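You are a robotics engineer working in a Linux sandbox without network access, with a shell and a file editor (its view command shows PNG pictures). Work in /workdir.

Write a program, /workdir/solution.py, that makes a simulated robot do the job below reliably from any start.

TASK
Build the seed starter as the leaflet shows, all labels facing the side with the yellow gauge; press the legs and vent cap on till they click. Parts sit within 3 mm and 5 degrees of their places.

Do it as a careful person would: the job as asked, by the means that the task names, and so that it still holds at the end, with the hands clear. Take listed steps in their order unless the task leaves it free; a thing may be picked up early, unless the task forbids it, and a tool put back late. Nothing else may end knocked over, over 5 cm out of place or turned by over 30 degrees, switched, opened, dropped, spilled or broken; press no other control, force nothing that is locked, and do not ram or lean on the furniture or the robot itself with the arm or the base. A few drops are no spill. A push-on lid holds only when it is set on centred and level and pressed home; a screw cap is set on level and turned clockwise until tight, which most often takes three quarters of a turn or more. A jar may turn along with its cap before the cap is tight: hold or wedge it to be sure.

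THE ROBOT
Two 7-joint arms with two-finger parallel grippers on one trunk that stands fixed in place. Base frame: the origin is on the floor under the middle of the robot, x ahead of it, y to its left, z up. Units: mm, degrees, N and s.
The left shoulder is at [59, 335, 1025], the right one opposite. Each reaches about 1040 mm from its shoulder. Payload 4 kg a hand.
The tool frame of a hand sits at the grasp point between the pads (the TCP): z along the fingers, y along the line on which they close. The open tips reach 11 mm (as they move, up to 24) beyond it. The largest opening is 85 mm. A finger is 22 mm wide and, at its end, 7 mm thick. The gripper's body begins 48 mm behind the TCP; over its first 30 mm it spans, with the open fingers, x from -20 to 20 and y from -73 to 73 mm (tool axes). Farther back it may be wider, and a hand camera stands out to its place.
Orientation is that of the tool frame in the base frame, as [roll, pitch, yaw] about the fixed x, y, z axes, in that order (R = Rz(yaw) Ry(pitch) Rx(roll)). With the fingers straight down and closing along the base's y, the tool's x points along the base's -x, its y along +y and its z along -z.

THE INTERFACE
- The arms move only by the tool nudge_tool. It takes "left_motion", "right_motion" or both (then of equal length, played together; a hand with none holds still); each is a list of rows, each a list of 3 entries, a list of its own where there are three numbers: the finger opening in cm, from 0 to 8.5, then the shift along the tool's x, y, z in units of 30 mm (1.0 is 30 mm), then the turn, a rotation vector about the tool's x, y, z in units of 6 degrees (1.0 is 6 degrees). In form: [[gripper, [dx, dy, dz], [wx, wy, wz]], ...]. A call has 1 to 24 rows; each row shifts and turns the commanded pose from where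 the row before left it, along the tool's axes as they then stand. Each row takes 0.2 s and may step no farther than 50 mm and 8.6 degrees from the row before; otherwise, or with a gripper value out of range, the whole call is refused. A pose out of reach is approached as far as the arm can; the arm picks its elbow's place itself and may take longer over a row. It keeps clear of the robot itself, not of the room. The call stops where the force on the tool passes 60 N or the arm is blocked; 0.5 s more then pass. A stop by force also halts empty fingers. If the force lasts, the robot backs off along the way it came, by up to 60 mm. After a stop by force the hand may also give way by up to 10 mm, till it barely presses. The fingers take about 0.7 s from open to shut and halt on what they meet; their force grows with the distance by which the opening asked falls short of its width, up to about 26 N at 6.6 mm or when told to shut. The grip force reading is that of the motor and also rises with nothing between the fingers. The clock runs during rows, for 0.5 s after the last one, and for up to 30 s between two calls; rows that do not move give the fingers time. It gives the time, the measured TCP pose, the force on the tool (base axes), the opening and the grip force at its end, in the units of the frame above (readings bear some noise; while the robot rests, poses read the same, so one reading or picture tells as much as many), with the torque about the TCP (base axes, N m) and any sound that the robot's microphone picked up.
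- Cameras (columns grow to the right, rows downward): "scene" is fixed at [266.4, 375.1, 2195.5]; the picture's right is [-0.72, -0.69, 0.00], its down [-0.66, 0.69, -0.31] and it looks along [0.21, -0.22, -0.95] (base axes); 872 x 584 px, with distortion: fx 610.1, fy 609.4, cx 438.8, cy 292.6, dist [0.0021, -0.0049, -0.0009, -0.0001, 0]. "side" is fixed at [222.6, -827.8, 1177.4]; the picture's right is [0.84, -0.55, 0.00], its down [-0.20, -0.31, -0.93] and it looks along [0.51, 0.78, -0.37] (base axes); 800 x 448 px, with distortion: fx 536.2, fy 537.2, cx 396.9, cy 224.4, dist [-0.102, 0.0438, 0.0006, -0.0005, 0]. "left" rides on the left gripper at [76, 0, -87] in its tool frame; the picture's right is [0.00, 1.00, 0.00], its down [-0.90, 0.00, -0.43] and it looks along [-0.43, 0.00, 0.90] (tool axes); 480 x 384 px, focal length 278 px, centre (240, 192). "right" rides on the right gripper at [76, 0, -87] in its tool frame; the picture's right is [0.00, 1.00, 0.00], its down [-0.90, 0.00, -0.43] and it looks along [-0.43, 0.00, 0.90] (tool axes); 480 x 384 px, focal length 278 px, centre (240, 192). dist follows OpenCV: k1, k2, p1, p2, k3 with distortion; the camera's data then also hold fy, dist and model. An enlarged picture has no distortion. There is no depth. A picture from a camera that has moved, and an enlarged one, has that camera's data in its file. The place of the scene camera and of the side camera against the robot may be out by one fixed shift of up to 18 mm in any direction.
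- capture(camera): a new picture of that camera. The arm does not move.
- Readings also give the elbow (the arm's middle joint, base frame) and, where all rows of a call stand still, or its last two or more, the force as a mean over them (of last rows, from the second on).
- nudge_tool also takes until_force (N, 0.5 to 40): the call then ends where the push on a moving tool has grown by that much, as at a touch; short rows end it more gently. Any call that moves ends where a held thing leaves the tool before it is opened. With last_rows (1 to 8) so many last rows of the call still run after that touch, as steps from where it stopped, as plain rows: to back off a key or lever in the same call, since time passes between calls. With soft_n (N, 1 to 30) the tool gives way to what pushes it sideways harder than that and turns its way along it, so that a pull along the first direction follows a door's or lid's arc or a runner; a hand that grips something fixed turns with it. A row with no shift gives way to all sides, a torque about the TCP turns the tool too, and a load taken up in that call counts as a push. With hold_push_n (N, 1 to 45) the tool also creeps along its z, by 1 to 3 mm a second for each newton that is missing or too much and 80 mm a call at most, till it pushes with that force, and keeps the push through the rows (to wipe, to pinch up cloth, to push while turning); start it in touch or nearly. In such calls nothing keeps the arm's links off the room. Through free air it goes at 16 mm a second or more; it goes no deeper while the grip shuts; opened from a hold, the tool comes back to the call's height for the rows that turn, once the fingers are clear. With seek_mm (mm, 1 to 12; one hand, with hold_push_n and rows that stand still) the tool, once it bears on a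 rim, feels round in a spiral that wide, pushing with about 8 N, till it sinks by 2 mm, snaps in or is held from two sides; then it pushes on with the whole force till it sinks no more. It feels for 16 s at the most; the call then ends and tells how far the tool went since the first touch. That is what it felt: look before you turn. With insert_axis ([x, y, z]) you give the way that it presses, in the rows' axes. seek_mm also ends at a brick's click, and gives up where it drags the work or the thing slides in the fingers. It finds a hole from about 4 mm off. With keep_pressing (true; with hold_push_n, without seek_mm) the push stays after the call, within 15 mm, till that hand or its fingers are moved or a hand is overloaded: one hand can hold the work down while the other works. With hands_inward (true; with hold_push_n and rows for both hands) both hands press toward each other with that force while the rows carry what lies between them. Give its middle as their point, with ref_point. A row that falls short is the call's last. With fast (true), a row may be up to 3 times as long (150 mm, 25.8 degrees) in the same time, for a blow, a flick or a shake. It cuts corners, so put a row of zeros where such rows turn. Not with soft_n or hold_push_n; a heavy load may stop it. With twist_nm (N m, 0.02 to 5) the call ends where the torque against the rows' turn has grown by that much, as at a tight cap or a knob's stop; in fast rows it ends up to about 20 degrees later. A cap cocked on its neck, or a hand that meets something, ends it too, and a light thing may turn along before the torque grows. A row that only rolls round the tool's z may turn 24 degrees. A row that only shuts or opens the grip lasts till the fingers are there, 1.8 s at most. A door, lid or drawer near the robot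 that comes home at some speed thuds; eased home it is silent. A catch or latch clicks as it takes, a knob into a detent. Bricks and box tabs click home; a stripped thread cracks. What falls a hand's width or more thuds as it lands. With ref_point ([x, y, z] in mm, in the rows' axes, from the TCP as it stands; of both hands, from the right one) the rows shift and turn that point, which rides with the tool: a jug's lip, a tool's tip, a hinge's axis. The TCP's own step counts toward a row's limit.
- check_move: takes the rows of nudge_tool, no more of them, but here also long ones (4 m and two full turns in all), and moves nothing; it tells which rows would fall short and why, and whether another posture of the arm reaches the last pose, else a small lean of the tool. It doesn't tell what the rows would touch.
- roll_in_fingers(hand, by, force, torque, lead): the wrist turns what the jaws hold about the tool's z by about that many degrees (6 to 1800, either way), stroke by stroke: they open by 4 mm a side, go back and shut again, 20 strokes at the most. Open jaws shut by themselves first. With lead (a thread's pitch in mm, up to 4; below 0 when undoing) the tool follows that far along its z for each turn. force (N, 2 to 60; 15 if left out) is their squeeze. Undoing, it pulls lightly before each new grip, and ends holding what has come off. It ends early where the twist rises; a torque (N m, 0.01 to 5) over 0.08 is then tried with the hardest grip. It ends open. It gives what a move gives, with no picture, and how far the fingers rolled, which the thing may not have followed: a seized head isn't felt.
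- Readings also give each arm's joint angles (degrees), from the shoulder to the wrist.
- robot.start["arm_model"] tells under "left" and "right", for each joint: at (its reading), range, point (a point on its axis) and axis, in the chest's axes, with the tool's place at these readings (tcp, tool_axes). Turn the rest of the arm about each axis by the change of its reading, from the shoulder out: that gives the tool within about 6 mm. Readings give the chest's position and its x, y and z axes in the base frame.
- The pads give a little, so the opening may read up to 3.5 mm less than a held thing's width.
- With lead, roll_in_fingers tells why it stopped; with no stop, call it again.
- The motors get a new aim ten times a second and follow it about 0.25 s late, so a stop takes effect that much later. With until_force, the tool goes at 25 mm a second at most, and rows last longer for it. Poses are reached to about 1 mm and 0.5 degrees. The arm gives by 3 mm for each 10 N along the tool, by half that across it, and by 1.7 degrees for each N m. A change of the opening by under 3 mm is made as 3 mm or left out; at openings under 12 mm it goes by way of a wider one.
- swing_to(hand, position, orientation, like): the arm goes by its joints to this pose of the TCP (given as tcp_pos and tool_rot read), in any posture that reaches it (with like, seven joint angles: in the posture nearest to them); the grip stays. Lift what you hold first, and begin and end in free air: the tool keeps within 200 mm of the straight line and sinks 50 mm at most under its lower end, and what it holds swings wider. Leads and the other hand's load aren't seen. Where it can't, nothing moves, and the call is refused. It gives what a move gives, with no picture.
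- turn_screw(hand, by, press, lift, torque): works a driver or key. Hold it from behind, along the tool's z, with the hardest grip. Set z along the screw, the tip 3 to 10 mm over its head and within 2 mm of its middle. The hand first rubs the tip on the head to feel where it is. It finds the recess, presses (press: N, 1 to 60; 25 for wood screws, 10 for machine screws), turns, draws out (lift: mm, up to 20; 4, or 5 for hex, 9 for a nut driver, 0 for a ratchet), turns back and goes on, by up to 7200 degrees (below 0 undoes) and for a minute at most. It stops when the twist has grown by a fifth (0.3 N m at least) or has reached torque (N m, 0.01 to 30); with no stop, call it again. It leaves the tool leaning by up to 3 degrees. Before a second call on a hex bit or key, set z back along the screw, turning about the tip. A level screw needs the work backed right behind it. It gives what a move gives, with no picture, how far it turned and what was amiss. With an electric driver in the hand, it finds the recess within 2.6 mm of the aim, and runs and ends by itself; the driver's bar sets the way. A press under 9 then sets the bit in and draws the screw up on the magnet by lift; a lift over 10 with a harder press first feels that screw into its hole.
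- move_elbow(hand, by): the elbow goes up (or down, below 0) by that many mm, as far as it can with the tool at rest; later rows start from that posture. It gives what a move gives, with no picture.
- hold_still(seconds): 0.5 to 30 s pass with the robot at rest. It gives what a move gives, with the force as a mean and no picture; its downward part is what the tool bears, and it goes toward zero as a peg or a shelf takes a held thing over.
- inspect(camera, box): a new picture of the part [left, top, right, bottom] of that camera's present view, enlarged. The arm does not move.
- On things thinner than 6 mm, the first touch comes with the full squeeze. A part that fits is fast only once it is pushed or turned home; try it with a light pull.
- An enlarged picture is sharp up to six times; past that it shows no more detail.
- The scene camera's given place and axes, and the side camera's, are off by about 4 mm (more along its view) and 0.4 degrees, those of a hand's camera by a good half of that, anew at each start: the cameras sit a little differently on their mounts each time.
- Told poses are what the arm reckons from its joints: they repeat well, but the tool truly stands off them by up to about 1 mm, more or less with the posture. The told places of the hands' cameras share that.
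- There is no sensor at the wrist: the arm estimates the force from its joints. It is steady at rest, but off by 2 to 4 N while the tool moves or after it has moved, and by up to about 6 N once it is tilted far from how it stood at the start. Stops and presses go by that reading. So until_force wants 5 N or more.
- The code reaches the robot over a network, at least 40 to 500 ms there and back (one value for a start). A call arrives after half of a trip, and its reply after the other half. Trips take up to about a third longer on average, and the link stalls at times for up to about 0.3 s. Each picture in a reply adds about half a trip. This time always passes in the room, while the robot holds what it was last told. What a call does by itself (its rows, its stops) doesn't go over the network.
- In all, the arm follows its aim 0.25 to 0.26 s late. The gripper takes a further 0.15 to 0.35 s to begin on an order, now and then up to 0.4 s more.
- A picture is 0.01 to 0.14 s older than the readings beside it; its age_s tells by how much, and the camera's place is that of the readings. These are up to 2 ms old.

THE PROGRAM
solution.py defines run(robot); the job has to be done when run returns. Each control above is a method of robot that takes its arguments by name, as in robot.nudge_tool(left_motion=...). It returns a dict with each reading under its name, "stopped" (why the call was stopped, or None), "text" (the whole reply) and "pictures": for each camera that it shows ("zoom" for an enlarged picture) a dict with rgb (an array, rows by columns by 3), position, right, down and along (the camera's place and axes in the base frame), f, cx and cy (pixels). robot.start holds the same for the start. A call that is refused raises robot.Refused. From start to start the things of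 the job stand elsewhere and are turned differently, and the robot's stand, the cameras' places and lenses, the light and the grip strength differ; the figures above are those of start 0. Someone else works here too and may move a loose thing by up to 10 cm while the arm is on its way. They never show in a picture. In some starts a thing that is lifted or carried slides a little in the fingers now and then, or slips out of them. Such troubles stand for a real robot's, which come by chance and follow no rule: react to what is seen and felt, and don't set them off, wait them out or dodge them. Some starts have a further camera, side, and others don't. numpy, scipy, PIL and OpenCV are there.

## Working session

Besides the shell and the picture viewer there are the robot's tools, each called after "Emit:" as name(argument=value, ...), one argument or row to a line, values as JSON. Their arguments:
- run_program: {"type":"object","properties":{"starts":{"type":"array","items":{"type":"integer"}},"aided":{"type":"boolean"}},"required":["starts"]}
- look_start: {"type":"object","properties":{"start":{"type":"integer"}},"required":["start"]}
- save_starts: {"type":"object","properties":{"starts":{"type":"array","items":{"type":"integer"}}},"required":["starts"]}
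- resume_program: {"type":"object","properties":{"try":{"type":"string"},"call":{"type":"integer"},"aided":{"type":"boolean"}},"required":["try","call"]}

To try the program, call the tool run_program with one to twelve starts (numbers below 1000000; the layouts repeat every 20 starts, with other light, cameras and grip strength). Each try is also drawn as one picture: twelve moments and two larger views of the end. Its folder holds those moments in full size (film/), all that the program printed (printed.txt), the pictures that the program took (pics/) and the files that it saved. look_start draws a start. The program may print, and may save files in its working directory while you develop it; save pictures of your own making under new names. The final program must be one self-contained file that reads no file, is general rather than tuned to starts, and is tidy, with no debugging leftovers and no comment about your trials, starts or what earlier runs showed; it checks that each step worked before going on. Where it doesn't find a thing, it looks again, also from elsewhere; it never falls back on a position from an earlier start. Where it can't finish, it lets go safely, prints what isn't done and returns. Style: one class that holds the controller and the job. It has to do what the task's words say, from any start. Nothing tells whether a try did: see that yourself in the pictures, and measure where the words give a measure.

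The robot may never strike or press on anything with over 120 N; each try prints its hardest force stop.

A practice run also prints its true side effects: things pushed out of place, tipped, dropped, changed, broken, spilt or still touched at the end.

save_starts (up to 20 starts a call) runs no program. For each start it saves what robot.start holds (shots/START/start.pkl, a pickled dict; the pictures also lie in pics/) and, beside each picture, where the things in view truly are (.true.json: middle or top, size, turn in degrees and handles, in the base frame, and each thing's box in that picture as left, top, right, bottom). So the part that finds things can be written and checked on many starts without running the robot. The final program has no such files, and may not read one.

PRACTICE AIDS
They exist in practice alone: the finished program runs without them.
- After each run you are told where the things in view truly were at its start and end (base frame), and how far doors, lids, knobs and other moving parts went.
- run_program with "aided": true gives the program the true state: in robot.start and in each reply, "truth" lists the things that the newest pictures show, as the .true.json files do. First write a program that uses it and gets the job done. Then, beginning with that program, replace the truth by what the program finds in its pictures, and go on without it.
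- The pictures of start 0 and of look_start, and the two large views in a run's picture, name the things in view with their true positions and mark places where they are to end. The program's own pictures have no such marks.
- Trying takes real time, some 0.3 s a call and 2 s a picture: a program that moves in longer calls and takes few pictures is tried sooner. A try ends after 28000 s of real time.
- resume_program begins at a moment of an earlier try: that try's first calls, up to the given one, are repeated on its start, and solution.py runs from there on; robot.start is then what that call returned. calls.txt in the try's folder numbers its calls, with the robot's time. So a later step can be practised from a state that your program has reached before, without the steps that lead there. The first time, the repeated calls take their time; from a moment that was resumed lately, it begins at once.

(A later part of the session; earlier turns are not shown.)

```bash
cd /workdir && cat src/10_head.py src/20_parts.py src/30_class.py
```

```text
"""Builds the seed starter of the leaflet: legs, deck, pots, labels, dome and vent cap.

Lengths are in mm and angles in degrees.  A pose is a 4 x 4 matrix in the robot's base frame.
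Every part has its origin in the middle of its foot, z up and its long side along y, so that all
seats share the orientation of the tray, whose gauge lies towards -x.
"""
from functools import lru_cache
from itertools import product
from types import SimpleNamespace as Record

import cv2
import numpy as np
from scipy.optimize import least_squares
from scipy.spatial import ConvexHull
from scipy.spatial.transform import Rotation

# ---------------------------------------------------------------------------------- geometry


def pose_at(position=(0, 0, 0), turn=(0, 0, 0)):
    """Pose from a position and a rotation vector."""
    pose = np.eye(4)
    pose[:3, :3] = Rotation.from_rotvec(np.asarray(turn, float), degrees=True).as_matrix()
    pose[:3, 3] = position
    return pose


def upright(position, yaw=0.0):
    return pose_at(position, (0, 0, yaw))


def side_frame(height, side):
    """At a height on a part's axis, with x along that axis and z towards one of its sides."""
    return upright((0, 0, height), side + 180) @ pose_at(turn=(0, -90, 0))


def lying(middle, yaw, length, side=180):
    """Pose of a part that lies with its z axis along `yaw` and one of its sides up."""
    return upright(middle, yaw) @ inverse(side_frame(length / 2, side))


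def tool_pose(position, heading, lean=0.0):
    """Fingers down with the camera towards `heading`; the tips swing that way by `lean`."""
    return upright(position, heading) @ pose_at(turn=(0, -lean, 0)) @ pose_at(turn=(180, 0, 0))


def shifted(pose, shift):
    moved = pose.copy()
    moved[:3, 3] += shift
    return moved


def raised(pose, height):
    return shifted(pose, (0, 0, height))


def inverse(pose):
    return np.linalg.inv(pose)


def carried(pose, points):
    return np.asarray(points, float) @ pose[:3, :3].T + pose[:3, 3]


def turn_of(pose):
    return Rotation.from_matrix(pose[:3, :3]).as_rotvec(degrees=True)


def azimuth(vector):
    return np.degrees(np.arctan2(vector[..., 1], vector[..., 0]))


def tilt_of(pose):
    return np.degrees(np.arccos(np.clip(pose[2, 2], -1, 1)))


def wrapped(angle):
    return (angle + 180) % 360 - 180


def unit(vectors):
    return vectors / (np.linalg.norm(vectors, axis=-1, keepdims=True) + 1e-9)


def angle_between(first, second):
    return np.degrees(np.arccos(np.clip((first * second).sum(-1), -1, 1)))


def crossing(boxes, eye, rays):
    """How far along each ray it first enters one of the boxes; infinite if it misses them."""
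    rays = rays[..., None, :] + 1e-9
    ends = [(boxes[:, :3] - eye) / rays, (boxes[:, 3:] - eye) / rays]
    enter, leave = np.minimum(*ends).max(-1), np.maximum(*ends).min(-1)
    return np.where((enter < leave) & (leave > 0), enter, np.inf).min(-1)


def ring(radius, z, centre=(0, 0)):
    angle = np.linspace(0, 2 * np.pi, 36, endpoint=False)
    return np.c_[centre[0] + radius * np.cos(angle), centre[1] + radius * np.sin(angle),
                 np.full(36, float(z))]


def oblong(half_x, half_y, z, corner=0.1, centre=(0, 0)):
    angle = np.radians(np.add.outer([0, 90, 180, 270], [0, 30, 60, 90]))
    x = np.c_[[1, -1, -1, 1]] * (half_x - corner) + corner * np.cos(angle)
    y = np.c_[[1, 1, -1, -1]] * (half_y - corner) + corner * np.sin(angle)
    return np.c_[centre[0] + x.ravel(), centre[1] + y.ravel(), np.full(16, float(z))]


def box(half_x, half_y, bottom, top, centre=(0, 0)):
    return [centre[0] - half_x, centre[1] - half_y, bottom,
            centre[0] + half_x, centre[1] + half_y, top]


def walls(half_x, half_y, thickness, bottom, top):
    half = thickness / 2
    return ([box(half, half_y, bottom, top, (side * (half_x - half), 0)) for side in (-1, 1)]
            + [box(half_x, half, bottom, top, (0, side * (half_y - half))) for side in (-1, 1)])


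def skin(boxes, spacing):
    """Points on the faces of boxes."""
    points = []
    for low, high in np.reshape(boxes, (-1, 2, 3)):
        counts = np.ceil((high - low) / spacing).astype(int) + 1
        grid = np.stack(np.meshgrid(*map(np.linspace, low, high, counts)), -1).reshape(-1, 3)
        points.append(grid[((grid == low) | (grid == high)).any(1)])
    return np.vstack(points)


# ----------------------------------------------------------------------------------- the kit

# Weights on the logarithms of red, green and blue that rise by 1 or more on entering a thing.
BLUISH = (-5, -5, 10)
WHITISH = (-3.5, -3.5, 10)
GREENISH = (-5, 5, 0)
REDDISH = (5, -5, 0)
YELLOWISH = (0, 5, -5)
WOODEN = (4, 0, -4)
GLASSY = (-20, 0, 20)
SLATY = (0, -7, 7)
LIGHT = (1.5, 1.5, 1.5)
DARK = (-1.5, -1.5, -1.5)

PEG_PLACES = list(product((50, -50), (-102, 102)))
POT_PLACES = list(product((36, -36), (60, 0, -60)))     # the back row, then the front row
LABEL_ORDER = ("red label", "yellow label", "blue label")
RACK_PLACES = (-95, -57, -19, 19, 57, 95)
TRAY_FLOOR, DECK_LEVEL, DECK_PLATE, RACK_FLOOR = 4.0, 44.0, 6.5, 6.0
SLOT_FLOOR, CHIMNEY_TOP, LEG_HOLD, LABEL_HOLD = 28.0, 109.0, 24.0, 56.0
# How far above its seat a part may first touch what takes it.
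ENTRY = {"leg": 9, "deck": 10, "pot": 46, "dome": 62, "cap": 13, **dict.fromkeys(LABEL_ORDER, 33)}
# How far short of its seat a part may come to rest and still be in.
SLACK = {"leg": 4.5, "deck": 4, "pot": 8, "dome": 1.5, "cap": 6.5,
         **dict.fromkeys(LABEL_ORDER, 16)}
CAP_LEVEL = 96.0
SLENDER = ("leg", *LABEL_ORDER)
# Parts that click, with the height at which finger tips can bear on them and the opening for it.
CLICKING = {"leg": (40, 10), "cap": (16, 0)}
CONVINCING = {"dome": 0.3, "rack": 0.4, "pot": 0.45}


def spread_of(kind):
    """How far a first sighting may be out, in three shifts and three turns."""
    if kind in LABEL_ORDER:
        return 2, 2, 0.5, 1.5, 2, 2
    return {"deck": (5, 5, 2, 4, 4, 3), "dome": (10, 10, 0.7, 0.2, 0.2, 4),
            "pot": (5, 5, 0.7, 0.3, 0.3, 8),
            "leg": (4, 4, 0.5, 0.5, 0.5, 8)}.get(kind, (5, 5, 0.7, 0.3, 0.3, 3))


def edge(rings, tints, within=(), beyond=(), facing=0):
    """A convex piece whose outline shows, inside and outside those of its sister pieces."""
    return Record(points=np.vstack(rings), tints=np.array(tints, np.float32).T,
                  within=within, beyond=beyond, facing=facing)


def shape(edges, boxes, turns=2):
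    """`turns` is the order of the symmetry about z, 0 for a round part."""
    boxes = np.array(boxes, float)
    return Record(edges=edges, boxes=boxes, turns=turns,
                  points=np.vstack([piece.points for piece in edges]),
                  corners=np.array([skin([each], 500) for each in boxes]), skin=skin(boxes, 14),
                  height=boxes[:, 5].max())


def deck_edges():
    edges = [edge([oblong(79.7, 120.6, 0), oblong(79.7, 120.6, 13)], [BLUISH, SLATY])]
    through = -np.array([BLUISH, SLATY])
    for place in POT_PLACES:
        first = len(edges)
        edges += [edge([oblong(24.3, 24.3, 3, centre=place)], through, within=[first + 1]),
                  edge([oblong(24.3, 24.3, 6.6, centre=place)], through, within=[first])]
    return edges


def peg_edge(place):
    return edge([ring(4, 4.5, place), ring(4, 11.6, place), ring(2.85, 13.6, place)], [REDDISH])


def label_shape(tints):
    plate = [oblong(1.1, half, z) for half, z in ((2.5, 0), (9, 10), (9, 77), (6, 80))]
    return shape([edge(plate, tints)], [box(1.1, 9, 0, 80)])


SHAPES = {
    "tray": shape(
        [edge([oblong(97.2, 137.2, 30, 8), oblong(90, 130, 1, 8)], [GREENISH])]
        + [peg_edge(place) for place in PEG_PLACES],
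        walls(97.2, 137.2, 4, 0, 30) + [box(93, 133, 0, 3), box(5, 22, 0, 30, (-100, 0))]
        + [box(halves[0], halves[1], 0, 12, (x * centre[0], y * centre[1]))
           for x, y in product((-1, 1), repeat=2)
           for halves, centre in (((8, 26), (102, 124)), ((26, 8), (84, 142)))]),
    "peg": shape([peg_edge((0, 0))], [box(4, 4, 0, 13)], 0),
    "leg": shape(
        [edge([ring(8, 0), ring(8, 40)], [WHITISH, REDDISH], beyond=[1]),
         edge([ring(4, 40), ring(4, 46.8), ring(2.25, 50)], [WHITISH, REDDISH], beyond=[0]),
         edge([ring(2.25, 50)], 2 * np.array([LIGHT, DARK]), within=[0], facing=1),
         edge([ring(4, 40), ring(4, 46.8)], 2 * np.array([LIGHT, DARK]), within=[0], facing=1)],
        [box(8, 8, 0, 40), box(4, 4, 40, 50)], 0),
    "deck": shape(
        deck_edges(),
        walls(79.5, 120.5, 2.5, 0, 13) + [box(12, 120, 0, DECK_PLATE)]
        + [box(9, 120, 0, DECK_PLATE, (x, 0)) for x in (-69, 69)]
        + [box(79, half, 0, DECK_PLATE, (0, side * y))
           for side in (-1, 1) for half, y in ((6, 30), (18, 102))]),
    "pins": shape([edge([ring(2.4, 10, place)], 2 * np.array([LIGHT])) for place in PEG_PLACES],
                  [box(54, 106, 0, 10)]),
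    "pot": shape(
        [edge([oblong(19.2, 19.2, 0, 3.5), oblong(25, 25, 61, 3.5)], [REDDISH]),
         edge([oblong(23.7, 23.7, 61, 2.3)], [(-3, 0, 0)], facing=1),
         edge([oblong(1.6, 9.5, 56)], [DARK], facing=1)],
        [box(22, 22, 0, 30), box(25, 25, 30, 61)]),
    "red label": label_shape([REDDISH]),
    "yellow label": label_shape([YELLOWISH]),
    "blue label": label_shape([BLUISH]),
    "dome": shape(
        [edge([oblong(75, 116, 0, 4), oblong(60.3, 102, 82.5, 5.4)], [GLASSY], beyond=[1]),
         edge([ring(15, 84), ring(15, 107.5), ring(13.6, 108.7)], [(20, -20, 0), LIGHT]),
         edge([ring(10.9, 108.7)], [DARK], facing=1),
         edge([oblong(60.3, 102, 82.5, 5.4)], [GLASSY], beyond=[1], facing=1)],
        [box(75, 116, 0, 30), box(70, 111, 30, 60), box(64, 106, 60, 85),
         box(15, 15, 85, CHIMNEY_TOP)]),
    "cap": shape(
        [edge([ring(19, 0), ring(19, 14), ring(17, 16)], [GREENISH])], [box(19, 19, 0, 16)], 0),
    "rack": shape(
        [edge([oblong(19, 113, 0), oblong(19, 113, 31.5)], [WOODEN])]
        + [edge([oblong(3.4, 11.7, 31.5, centre=(0, y))], [DARK], facing=1) for y in RACK_PLACES],
        [box(19, 113, 0, 30)]),
    "block": shape(
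        [edge([oblong(18, 80, 0), oblong(18, 80, 14.5)], [WOODEN])]
        + [edge([ring(8.5, 14.5, (0, y))], [DARK], facing=1) for y in (-60, -20, 20, 60)],
        [box(18, 80, 0, 14.5)]),
    # The wide open pads in the tool's frame; the boxes are the fingers behind them.
    "pads": shape(
        [edge([oblong(half, 3.2, z, centre=(0, y))
               for half, z in ((8.3, 10.9), (11.2, 6.9), (11.2, -26))], [DARK, REDDISH, BLUISH])
         for y in (-46, 46)], [box(12, 4, -40, -1, (0, y)) for y in (-51, 51)]),
}


def part(kind, pose, loose=True, exact=False, slot=None, stray=False, score=1.0):
    """A known thing; `slot` is its place in the rack and a `stray` was found out of its order."""
    return Record(kind=kind, pose=pose, loose=loose, exact=exact, slot=slot, stray=stray,
                  score=score)


def middle_of(thing):
    return carried(thing.pose, (0, 0, SHAPES[thing.kind].height / 2))


# Red against green, blue against both, and lightness, all relative to the table; with spreads.
MATERIALS = {
    "table": ((0.02, -0.03, -0.15), (0.06, 0.07, 0.45)),
    "wood": ((0.19, -0.29, -0.35), (0.06, 0.08, 0.35)),
    "clay": ((0.44, -0.35, -0.7), (0.08, 0.08, 0.4)),
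    "soil": ((0.22, -0.15, -0.95), (0.05, 0.05, 0.3)),
    "green": ((-0.41, 0.11, -0.75), (0.1, 0.06, 0.4)),
    "slate": ((-0.08, 0.25, -0.85), (0.05, 0.06, 0.25)),
    "white": ((-0.05, 0.15, 0.1), (0.04, 0.045, 0.35)),
    "red": ((0.72, -0.48, -0.73), (0.12, 0.08, 0.35)),
    "yellow": ((0.15, -1.0, -0.48), (0.08, 0.2, 0.35)),
    "blue": ((-0.3, 0.57, -0.39), (0.1, 0.1, 0.35)),
}
MADE_OF = {"tray": "green", "cap": "green", "deck": "slate", "pot": "clay", "rack": "wood",
           "block": "wood", "leg": "white", "peg": "white", "dome": "white",
           **{kind: kind.split()[0] for kind in LABEL_ORDER}}
COUNTS = {"tray": 1, "deck": 1, "dome": 1, "block": 1, "rack": 1, "pot": 6, "cap": 1, "leg": 4,
          **dict.fromkeys(LABEL_ORDER, 2)}


@lru_cache(maxsize=None)
def patches(kind):
    """Equal patches on a part's hull: places about its middle, normals and materials."""
    model, chance = SHAPES[kind], np.random.default_rng(0)
    hull = ConvexHull(model.points)
    corners = model.points[hull.simplices]
    areas = np.linalg.norm(np.cross(*np.moveaxis(corners[:, 1:] - corners[:, :1], 1, 0)), axis=1)
    faces = chance.choice(len(areas), 4000, p=areas / areas.sum())
    points = (corners[faces] * chance.dirichlet((1, 1, 1), 4000)[..., None]).sum(1)
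    solid = ((points[:, None, :2] > model.boxes[:, :2] - 1)
             & (points[:, None, :2] < model.boxes[:, 3:5] + 1)).all(-1).any(1)
    chosen, apart = [], np.where(solid, np.inf, 0)
    for _ in range(160):
        chosen.append(apart.argmax())
        spot = np.c_[points, 4 * hull.equations[faces, :3]]
        apart = np.minimum(apart, np.linalg.norm(spot - spot[chosen[-1]], axis=1))
    normals = hull.equations[faces[chosen], :3]
    return Record(points=points[chosen] - (0, 0, model.height / 2), normals=normals,
                  soil=((kind == "pot") & (normals[:, 2] > 0.9)).astype(int))


def sight(colour, heights, plan, holes=(), period=180, least=0.55, sure=0.5):
    """How a loose thing shows from above: `colour` tests tints relative to the table's."""
    return Record(colour=colour, heights=heights, plan=plan, holes=holes,
                  period=period, least=least, sure=sure)


def is_green(red, blue, light):
    return red < -0.25


def is_wood(red, blue, light):
    return (blue < -0.15) & (red > 0.07) & (light > -0.85)


def is_glassy(red, blue, light):
    return (blue - red > 0.06) & (red < -0.015) & (red > -0.2) & (light > -0.5)


SIGHTS = {
    "tray": sight(is_green, (0, 28), [oblong(93, 133, 0)]),
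    "deck": sight(lambda red, blue, light: (blue > 0.1) & (light < -0.6) & (red > -0.25),
                  (16,), [oblong(79, 120, 0)], [oblong(23, 23, 0, centre=at) for at in POT_PLACES]),
    "dome": sight(is_glassy, (15, 85), [oblong(62, 103, 0)], least=0.35, sure=0.2),
    "block": sight(is_wood, (0, 14), [oblong(18, 80, 0)], least=0.4, sure=0.55),
    "rack": sight(is_wood, (0, 32), [oblong(18, 111, 0)], least=0.4, sure=0.3),
    "pot": sight(lambda red, blue, light: (red > 0.12) & (light < -0.55),
                 (0, 30, 61), [oblong(21, 21, 0)], period=90, sure=0.35),
    "cap": sight(is_green, (0, 16), [ring(18, 0)], period=1, sure=0.6),
    "leg": sight(lambda red, blue, light: (blue > 0.05) & (abs(red) < 0.15) & (light > -0.6),
                 (8,), [oblong(8, 20, 0, centre=(0, -5)), oblong(4, 5, 0, centre=(0, 20))],
                 period=360, least=0.4, sure=0.66),
}

# --------------------------------------------------------------------------------- the robot

HANDS = {"left": 1, "right": -1}
UPPER_ARM, FOREARM, HAND_LENGTH = 420.8, 314.4, 309.6
CAMERA_MOUNT = pose_at((75.85, 0, -87.2), (0, -25.47, 0)) @ pose_at(turn=(0, 0, 90))
LONGEST_SPAN = 728.0
TABLE_GUESS = 740.0
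CELL, GRID = 5.0, 360
UP = np.array([0, 0, 1.0])
LEANS = (-45, -30, -15, 0, 10, 20, 30, 38, 45)


def cells(points):
    """Columns and rows of points in a plan of the table."""
    return np.clip(points[:, :2] / CELL + (0, GRID / 2), 0, GRID - 1).round().astype(np.int32)


def other_hand(hand):
    return "left" if hand == "right" else "right"


def tip_reach(opening):
    """How far the finger tips stand out past the tool point."""
    return np.sqrt(57.15 ** 2 - (opening / 2 - 4.9) ** 2) - 32.3


def finger_boxes(opening):
    gap, tip = opening / 2, tip_reach(opening)
    return np.array([box(half_x, wide / 2, tip - back, tip - front, (0, side * (gap + wide / 2)))
                     for side in (-1, 1)
                     for half_x, wide, front, back in ((11, 7, 0, 7), (11, 13, 7, 37),
                                                       (18, 21, 35, 50), (18, 37, 41, 58))])


def body_boxes(opening):
    tip = tip_reach(opening)
    return np.array([box(20, 56 + opening / 4, tip - 72, tip - 56),
                     box(20, 64 + opening / 7, -102, tip - 72), box(40, 40, -230, -85),
                     box(10, 18, -130, -78, (-48, 0)), box(31, 16, -130, -80, (69, 0)),
                     box(22, 46, -175, -125, (60, 0))])


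def hand_screens(tool, opening):
    """The parts of a hand that show in its own camera."""
    palm = body_boxes(opening)[:2]
    palm[0, 5] = -48
    return [(tool, finger_boxes(opening)), (tool, palm)]


@lru_cache(maxsize=None)
def hand_points(opening):
    """Points on the fingers and on the rest of the hand."""
    fingers = finger_boxes(opening)
    slim = fingers[:, 3] < 15
    return skin(fingers[slim], 3.5), skin(np.vstack([fingers[~slim], body_boxes(opening)]), 12)


def grasp(point, heading, lean, width, cost=0.0, frame=np.eye(4), flat=False):
    """Pads whose lowest corners are level with a point and that cover the line above it.

    On a `flat` thing they go on down from there till they touch what it lies on.
    """
    side = np.sign(lean) or 1
    back = side * 11 * max(1 - abs(lean) / 45, 0)
    corner = carried(upright(point, heading), (-back, 0, 0))
    tool = tool_pose(corner, heading, lean) @ pose_at((side * 11, 0, -tip_reach(width)))
    return Record(tool=frame @ tool, width=width, lean=lean, flat=flat,
                  pivot=frame @ upright(np.add(point, (0, 0, 0 if flat else 8)), heading),
                  cost=cost + (lean / (40 if lean > 0 else 20)) ** 2)


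class SeedStarterBuilder:
    """The controller of both arms and the job that they do."""

    def __init__(self, robot):
        self.robot = robot
        self.readings = robot.start
        self.sounds = ""
        self.table = TABLE_GUESS
        self.camera_error = {camera: np.eye(4) for camera in ("scene", *HANDS)}
        self.shoulder = {hand: np.add(robot.start["chest position"],
                                      robot.start["arm_model"][hand]["point"][0]) * (1, 1, 0)
                         + (0, 0, robot.start["chest position"][2]) for hand in HANDS}
        self.offset = {}
        self.lens = {hand: self.unpack(robot.start["pictures"][hand], hand) for hand in HANDS}
        self.aim = {hand: self.tool(hand) for hand in HANDS}
        self.grip = dict.fromkeys(HANDS, 85.0)
        self.load = dict.fromkeys(HANDS)
        self.parked = dict.fromkeys(HANDS, False)
        self.tray = None
        self.things = []
        self.shunned = []
        self.tried = []
        self.trail = {}
        self.white = {}
        self.steps = []
        self.chance = np.random.default_rng(0)

    @staticmethod
    def require(success, what):
        if not success:
            raise RuntimeError(what)

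    # ------------------------------------------------------------------------------- the arms

    def command(self, control, **arguments):
        self.readings = getattr(self.robot, control)(**arguments)
        self.sounds += str(self.readings.get("heard", ""))
        return not self.readings["stopped"]

    def tool(self, hand):
        """The measured pose of a hand."""
        pose = pose_at(self.readings[hand + "_tcp_pos"])
        pose[:3, :3] = Rotation.from_euler("xyz", self.readings[hand + "_tool_rot"],
                                           degrees=True).as_matrix()
        return pose

    def opening(self, hand):
        return float(np.clip(self.readings[hand + "_grip_width"], 0, 85))

    def force(self, hand):
        return np.array(self.readings[hand + "_ft_force"], float)

    def tangled(self, hand):
        """Whether an arm's wrist has turned over, so that it lacks its usual range."""
        roll, bend = self.readings[hand + "_joint angles"][4:6]
        return abs(roll) > 110 or bend < 0

    def follow(self, hand, poses, **options):
        """Sends a hand through poses, one a row; False if it was stopped."""
        for first in range(0, len(poses), 24):
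            rows = []
            for pose in poses[first:first + 24]:
                step = inverse(self.aim[hand]) @ pose
                rows.append([self.grip[hand] / 10, (step[:3, 3] / 30).tolist(),
                             (turn_of(step) / 6).tolist()])
                self.aim[hand] = pose
            self.parked[hand] = False
            if not self.command("nudge_tool", **{hand + "_motion": rows}, **options):
                self.aim[hand] = self.tool(hand)
                return False
        return True

    def set_grip(self, hand, opening):
        self.grip[hand] = min(opening, 85.0)
        self.follow(hand, [self.aim[hand]])

    def open_wide(self, hand):
        if self.opening(hand) < 80:
            self.set_grip(hand, 85)

    def wrist(self, hand, tool):
        """From the shoulder to the wrist."""
        return tool[..., :3, 3] - HAND_LENGTH * tool[..., :3, 2] - self.shoulder[hand]

    def heading(self, hand, tool):
        """The camera's side, counted on from the arm's own direction as the wrist turns it."""
        arm = azimuth(self.wrist(hand, tool))
        return arm + wrapped(azimuth(tool[..., :3, 1]) + 90 - arm)

    def within_reach(self, hand, tool):
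        """The pose, drawn level towards the shoulder as far as the arm needs."""
        wrist = self.wrist(hand, tool)
        level = np.hypot(*wrist[:2])
        most = np.sqrt(max(LONGEST_SPAN ** 2 - wrist[2] ** 2, 1))
        return shifted(tool, np.r_[wrist[:2], 0] * min(most / level - 1, 0))

    def way(self, hand, start, end, pace=42.0):
        """Poses from start to end, easing in and out and turning the way the wrist allows."""
        headings = [self.heading(hand, pose) for pose in (start, end)]
        first, last = (upright((0, 0, 0), -heading) @ pose
                       for heading, pose in zip(headings, (start, end)))
        swing = turn_of(inverse(first) @ last)
        turn = abs(headings[1] - headings[0]) + np.linalg.norm(swing)
        length = np.linalg.norm(end[:3, 3] - start[:3, 3])
        if length < 0.01 and turn < 0.01:
            return []
        count = int(np.ceil(1.5 * max((length + 1.5 * turn) / pace, turn / 8)))
        poses = []
        for share in np.arange(1, count + 1) / count:
            share = share * share * (3 - 2 * share)
            pose = (upright((0, 0, 0), headings[0] + share * (headings[1] - headings[0]))
                    @ first @ pose_at(turn=share * swing))
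            pose[:3, 3] = start[:3, 3] + share * (end[:3, 3] - start[:3, 3])
            poses.append(self.within_reach(hand, pose))
        return poses

    def glide(self, hand, *stations, lead=(), pace=42.0):
        """Moves through free air by straight stretches and makes up for what the arm lags."""
        poses, last = list(lead), [self.aim[hand], *lead][-1]
        for station in stations:
            station = self.within_reach(hand, station)
            poses += self.way(hand, last, station, pace)
            last = station
        if not self.follow(hand, poses):
            return False
        for _ in range(2):
            miss = inverse(self.tool(hand)) @ last
            if np.linalg.norm(miss[:3, 3]) < 1.5 and np.linalg.norm(turn_of(miss)) < 0.8:
                return True
            self.aim[hand] = self.tool(hand)
            if not self.follow(hand, self.way(hand, self.aim[hand], last, pace)):
                return False
        return np.linalg.norm(self.tool(hand)[:3, 3] - last[:3, 3]) < 4

    def bulk(self, hand):
        """Points on a hand and its load, in the tool's frame."""
        load = self.load[hand]
        if not load:
            return np.vstack(hand_points(round(self.grip[hand])))
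        return np.vstack([*hand_points(round(load.width)),
                          carried(load.hold, SHAPES[load.thing.kind].skin)])

    def lowest(self, hand, tool):
        return carried(tool, self.bulk(hand))[:, 2].min()

    def relief(self):
        """Heights over the bench in cells, with the leaflet and all things somewhat widened."""
        heights = np.full((GRID, GRID), self.table + 12, np.float32)
        boxes = [corners for thing in self.standing()
                 for corners in carried(thing.pose, SHAPES[thing.kind].corners)]
        for corners in sorted(boxes, key=lambda corners: corners[:, 2].max()):
            cv2.fillConvexPoly(heights, cv2.convexHull(cells(corners)),
                               max(float(corners[:, 2].max()), self.table + 12))
        (left, near), (_, far) = cells(self.tray.pose[:3, 3] + [(150, -240, 0), (0, 240, 0)])
        slope = self.table + np.minimum(1.2 * CELL * np.arange(GRID - left), 230)
        heights[near:far, left:] = np.maximum(heights[near:far, left:], slope)
        return cv2.dilate(heights, cv2.getStructuringElement(cv2.MORPH_ELLIPSE, (9, 9)))

    def headroom(self, hand, tools):
        """For each pose, the least height of the tool at which hand and load pass over all."""
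        relief, bulk = self.relief(), self.bulk(hand)
        points = [carried(tool, bulk) for tool in tools]
        return np.array([tool[2, 3] + 15 + (relief[tuple(cells(each).T[::-1])] - each[:, 2]).max()
                         for tool, each in zip(tools, points)])

    def above_all(self, hand, tool):
        """The pose, raised till the hand and its load clear the highest thing on the table."""
        tops = [carried(thing.pose, SHAPES[thing.kind].points)[:, 2].max()
                for thing in self.standing()]
        clear = max([self.table + CHIMNEY_TOP, *tops]) + 22
        return raised(tool, max(clear - self.lowest(hand, tool), 0))

    def aloft(self, hand, tool):
        """The pose at travelling height; a load goes no higher than it has to."""
        if not self.load[hand]:
            return self.above_all(hand, tool)
        return raised(tool, max(self.headroom(hand, [tool])[0] - tool[2, 3], 0))

    def carry(self, hand, goal):
        """Takes the load to a goal by the lowest of a few bows, away from the table's edge."""
        start = self.aim[hand]
        line = [start] + self.way(hand, start, goal, 30)
        run = (goal - start)[:3, 3] * (1, 1, 0)
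        share = np.linspace(0, 1, len(line))
        share = share * share * (3 - 2 * share)
        apart = abs(np.subtract.outer(*[np.arange(len(line))] * 2))
        bows = []
        for bend in (0, -0.5, 0.5, -1, 1):
            poses = [shifted(pose, bend * each * (1 - each) * np.cross(run, (0, 0, 1)))
                     for pose, each in zip(line, share)]
            needs = self.headroom(hand, poses)
            needs[[0, -1]] = np.maximum(needs[[0, -1]], (start[2, 3], goal[2, 3]))
            levels = (needs - 16 * np.maximum(apart - 1, 0)).max(1)
            poses = [self.within_reach(hand, raised(pose, level - pose[2, 3]))
                     for pose, level in zip(poses, levels)]
            brink = np.maximum(self.tray.pose[0, 3] - 110 - np.array(poses)[:, 0, 3], 0)
            strain = np.minimum(self.strain(hand, np.array(poses)), 30)
            bows.append((np.mean(levels + brink / 2 + strain) + 4 * abs(bend), len(bows), poses))
        poses = min(bows)[2]
        return self.glide(hand, goal, lead=self.way(hand, start, poses[0], 30) + poses[1:], pace=30)

    def travel(self, hand, goal):
        """Goes up, over and down, passing in front of the leaflet behind the tray."""
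        if self.tangled(hand):
            self.park(hand)
        ends = [self.above_all(hand, self.aim[hand]), self.above_all(hand, goal)]
        level = max(ends[0][2, 3], ends[1][2, 3])
        detour = []
        if self.tray and abs(ends[0][1, 3] - ends[1][1, 3]) > 120:
            back = self.tray.pose[0, 3] + 80
            detour = [shifted(end, (back - end[0, 3], 0, 0)) for end in ends if end[0, 3] > back]
        if np.linalg.norm(turn_of(inverse(ends[0]) @ ends[1])) > 20 and not self.parked[hand]:
            ends, detour = ([raised(each, level - each[2, 3]) for each in poses]
                            for poses in (ends, detour))
        return self.glide(hand, ends[0], *detour, ends[1], goal)

    def feel_down(self, hand, goal, step=1.5, up=UP):
        """Goes down to a goal in short steps till something is touched; returns the way left."""
        self.aim[hand] = self.tool(hand)
        height = (self.aim[hand] - goal)[:3, 3] @ up
        heights = np.linspace(height, 0, max(int(np.ceil(height / step)), 1) + 1)
        self.follow(hand, [shifted(goal, each * up) for each in heights[1:]], until_force=6.0)
        return (self.tool(hand) - goal)[:3, 3] @ up

    def park(self, hand):
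        """Takes an arm aside, out of the other's way and the scene camera's view."""
        if self.parked[hand]:
            return
        side = HANDS[hand]
        self.glide(hand, raised(self.aloft(hand, self.aim[hand]), 50))
        goal = tool_pose(self.shoulder[hand] + (90, side * 330, 25), side * 60)
        angles = Rotation.from_matrix(goal[:3, :3]).as_euler("xyz", degrees=True)
        try:
            self.command("swing_to", hand=hand, position=goal[:3, 3].tolist(),
                         orientation=angles.tolist(), like=[-75, 10, 0, 100, 0, 70, 0])
            self.aim[hand] = self.tool(hand)
        except self.robot.Refused:
            self.glide(hand, goal)
        self.parked[hand] = True

    def give_way(self, hand):
        """Parks the other arm."""
        self.park(other_hand(hand))
```

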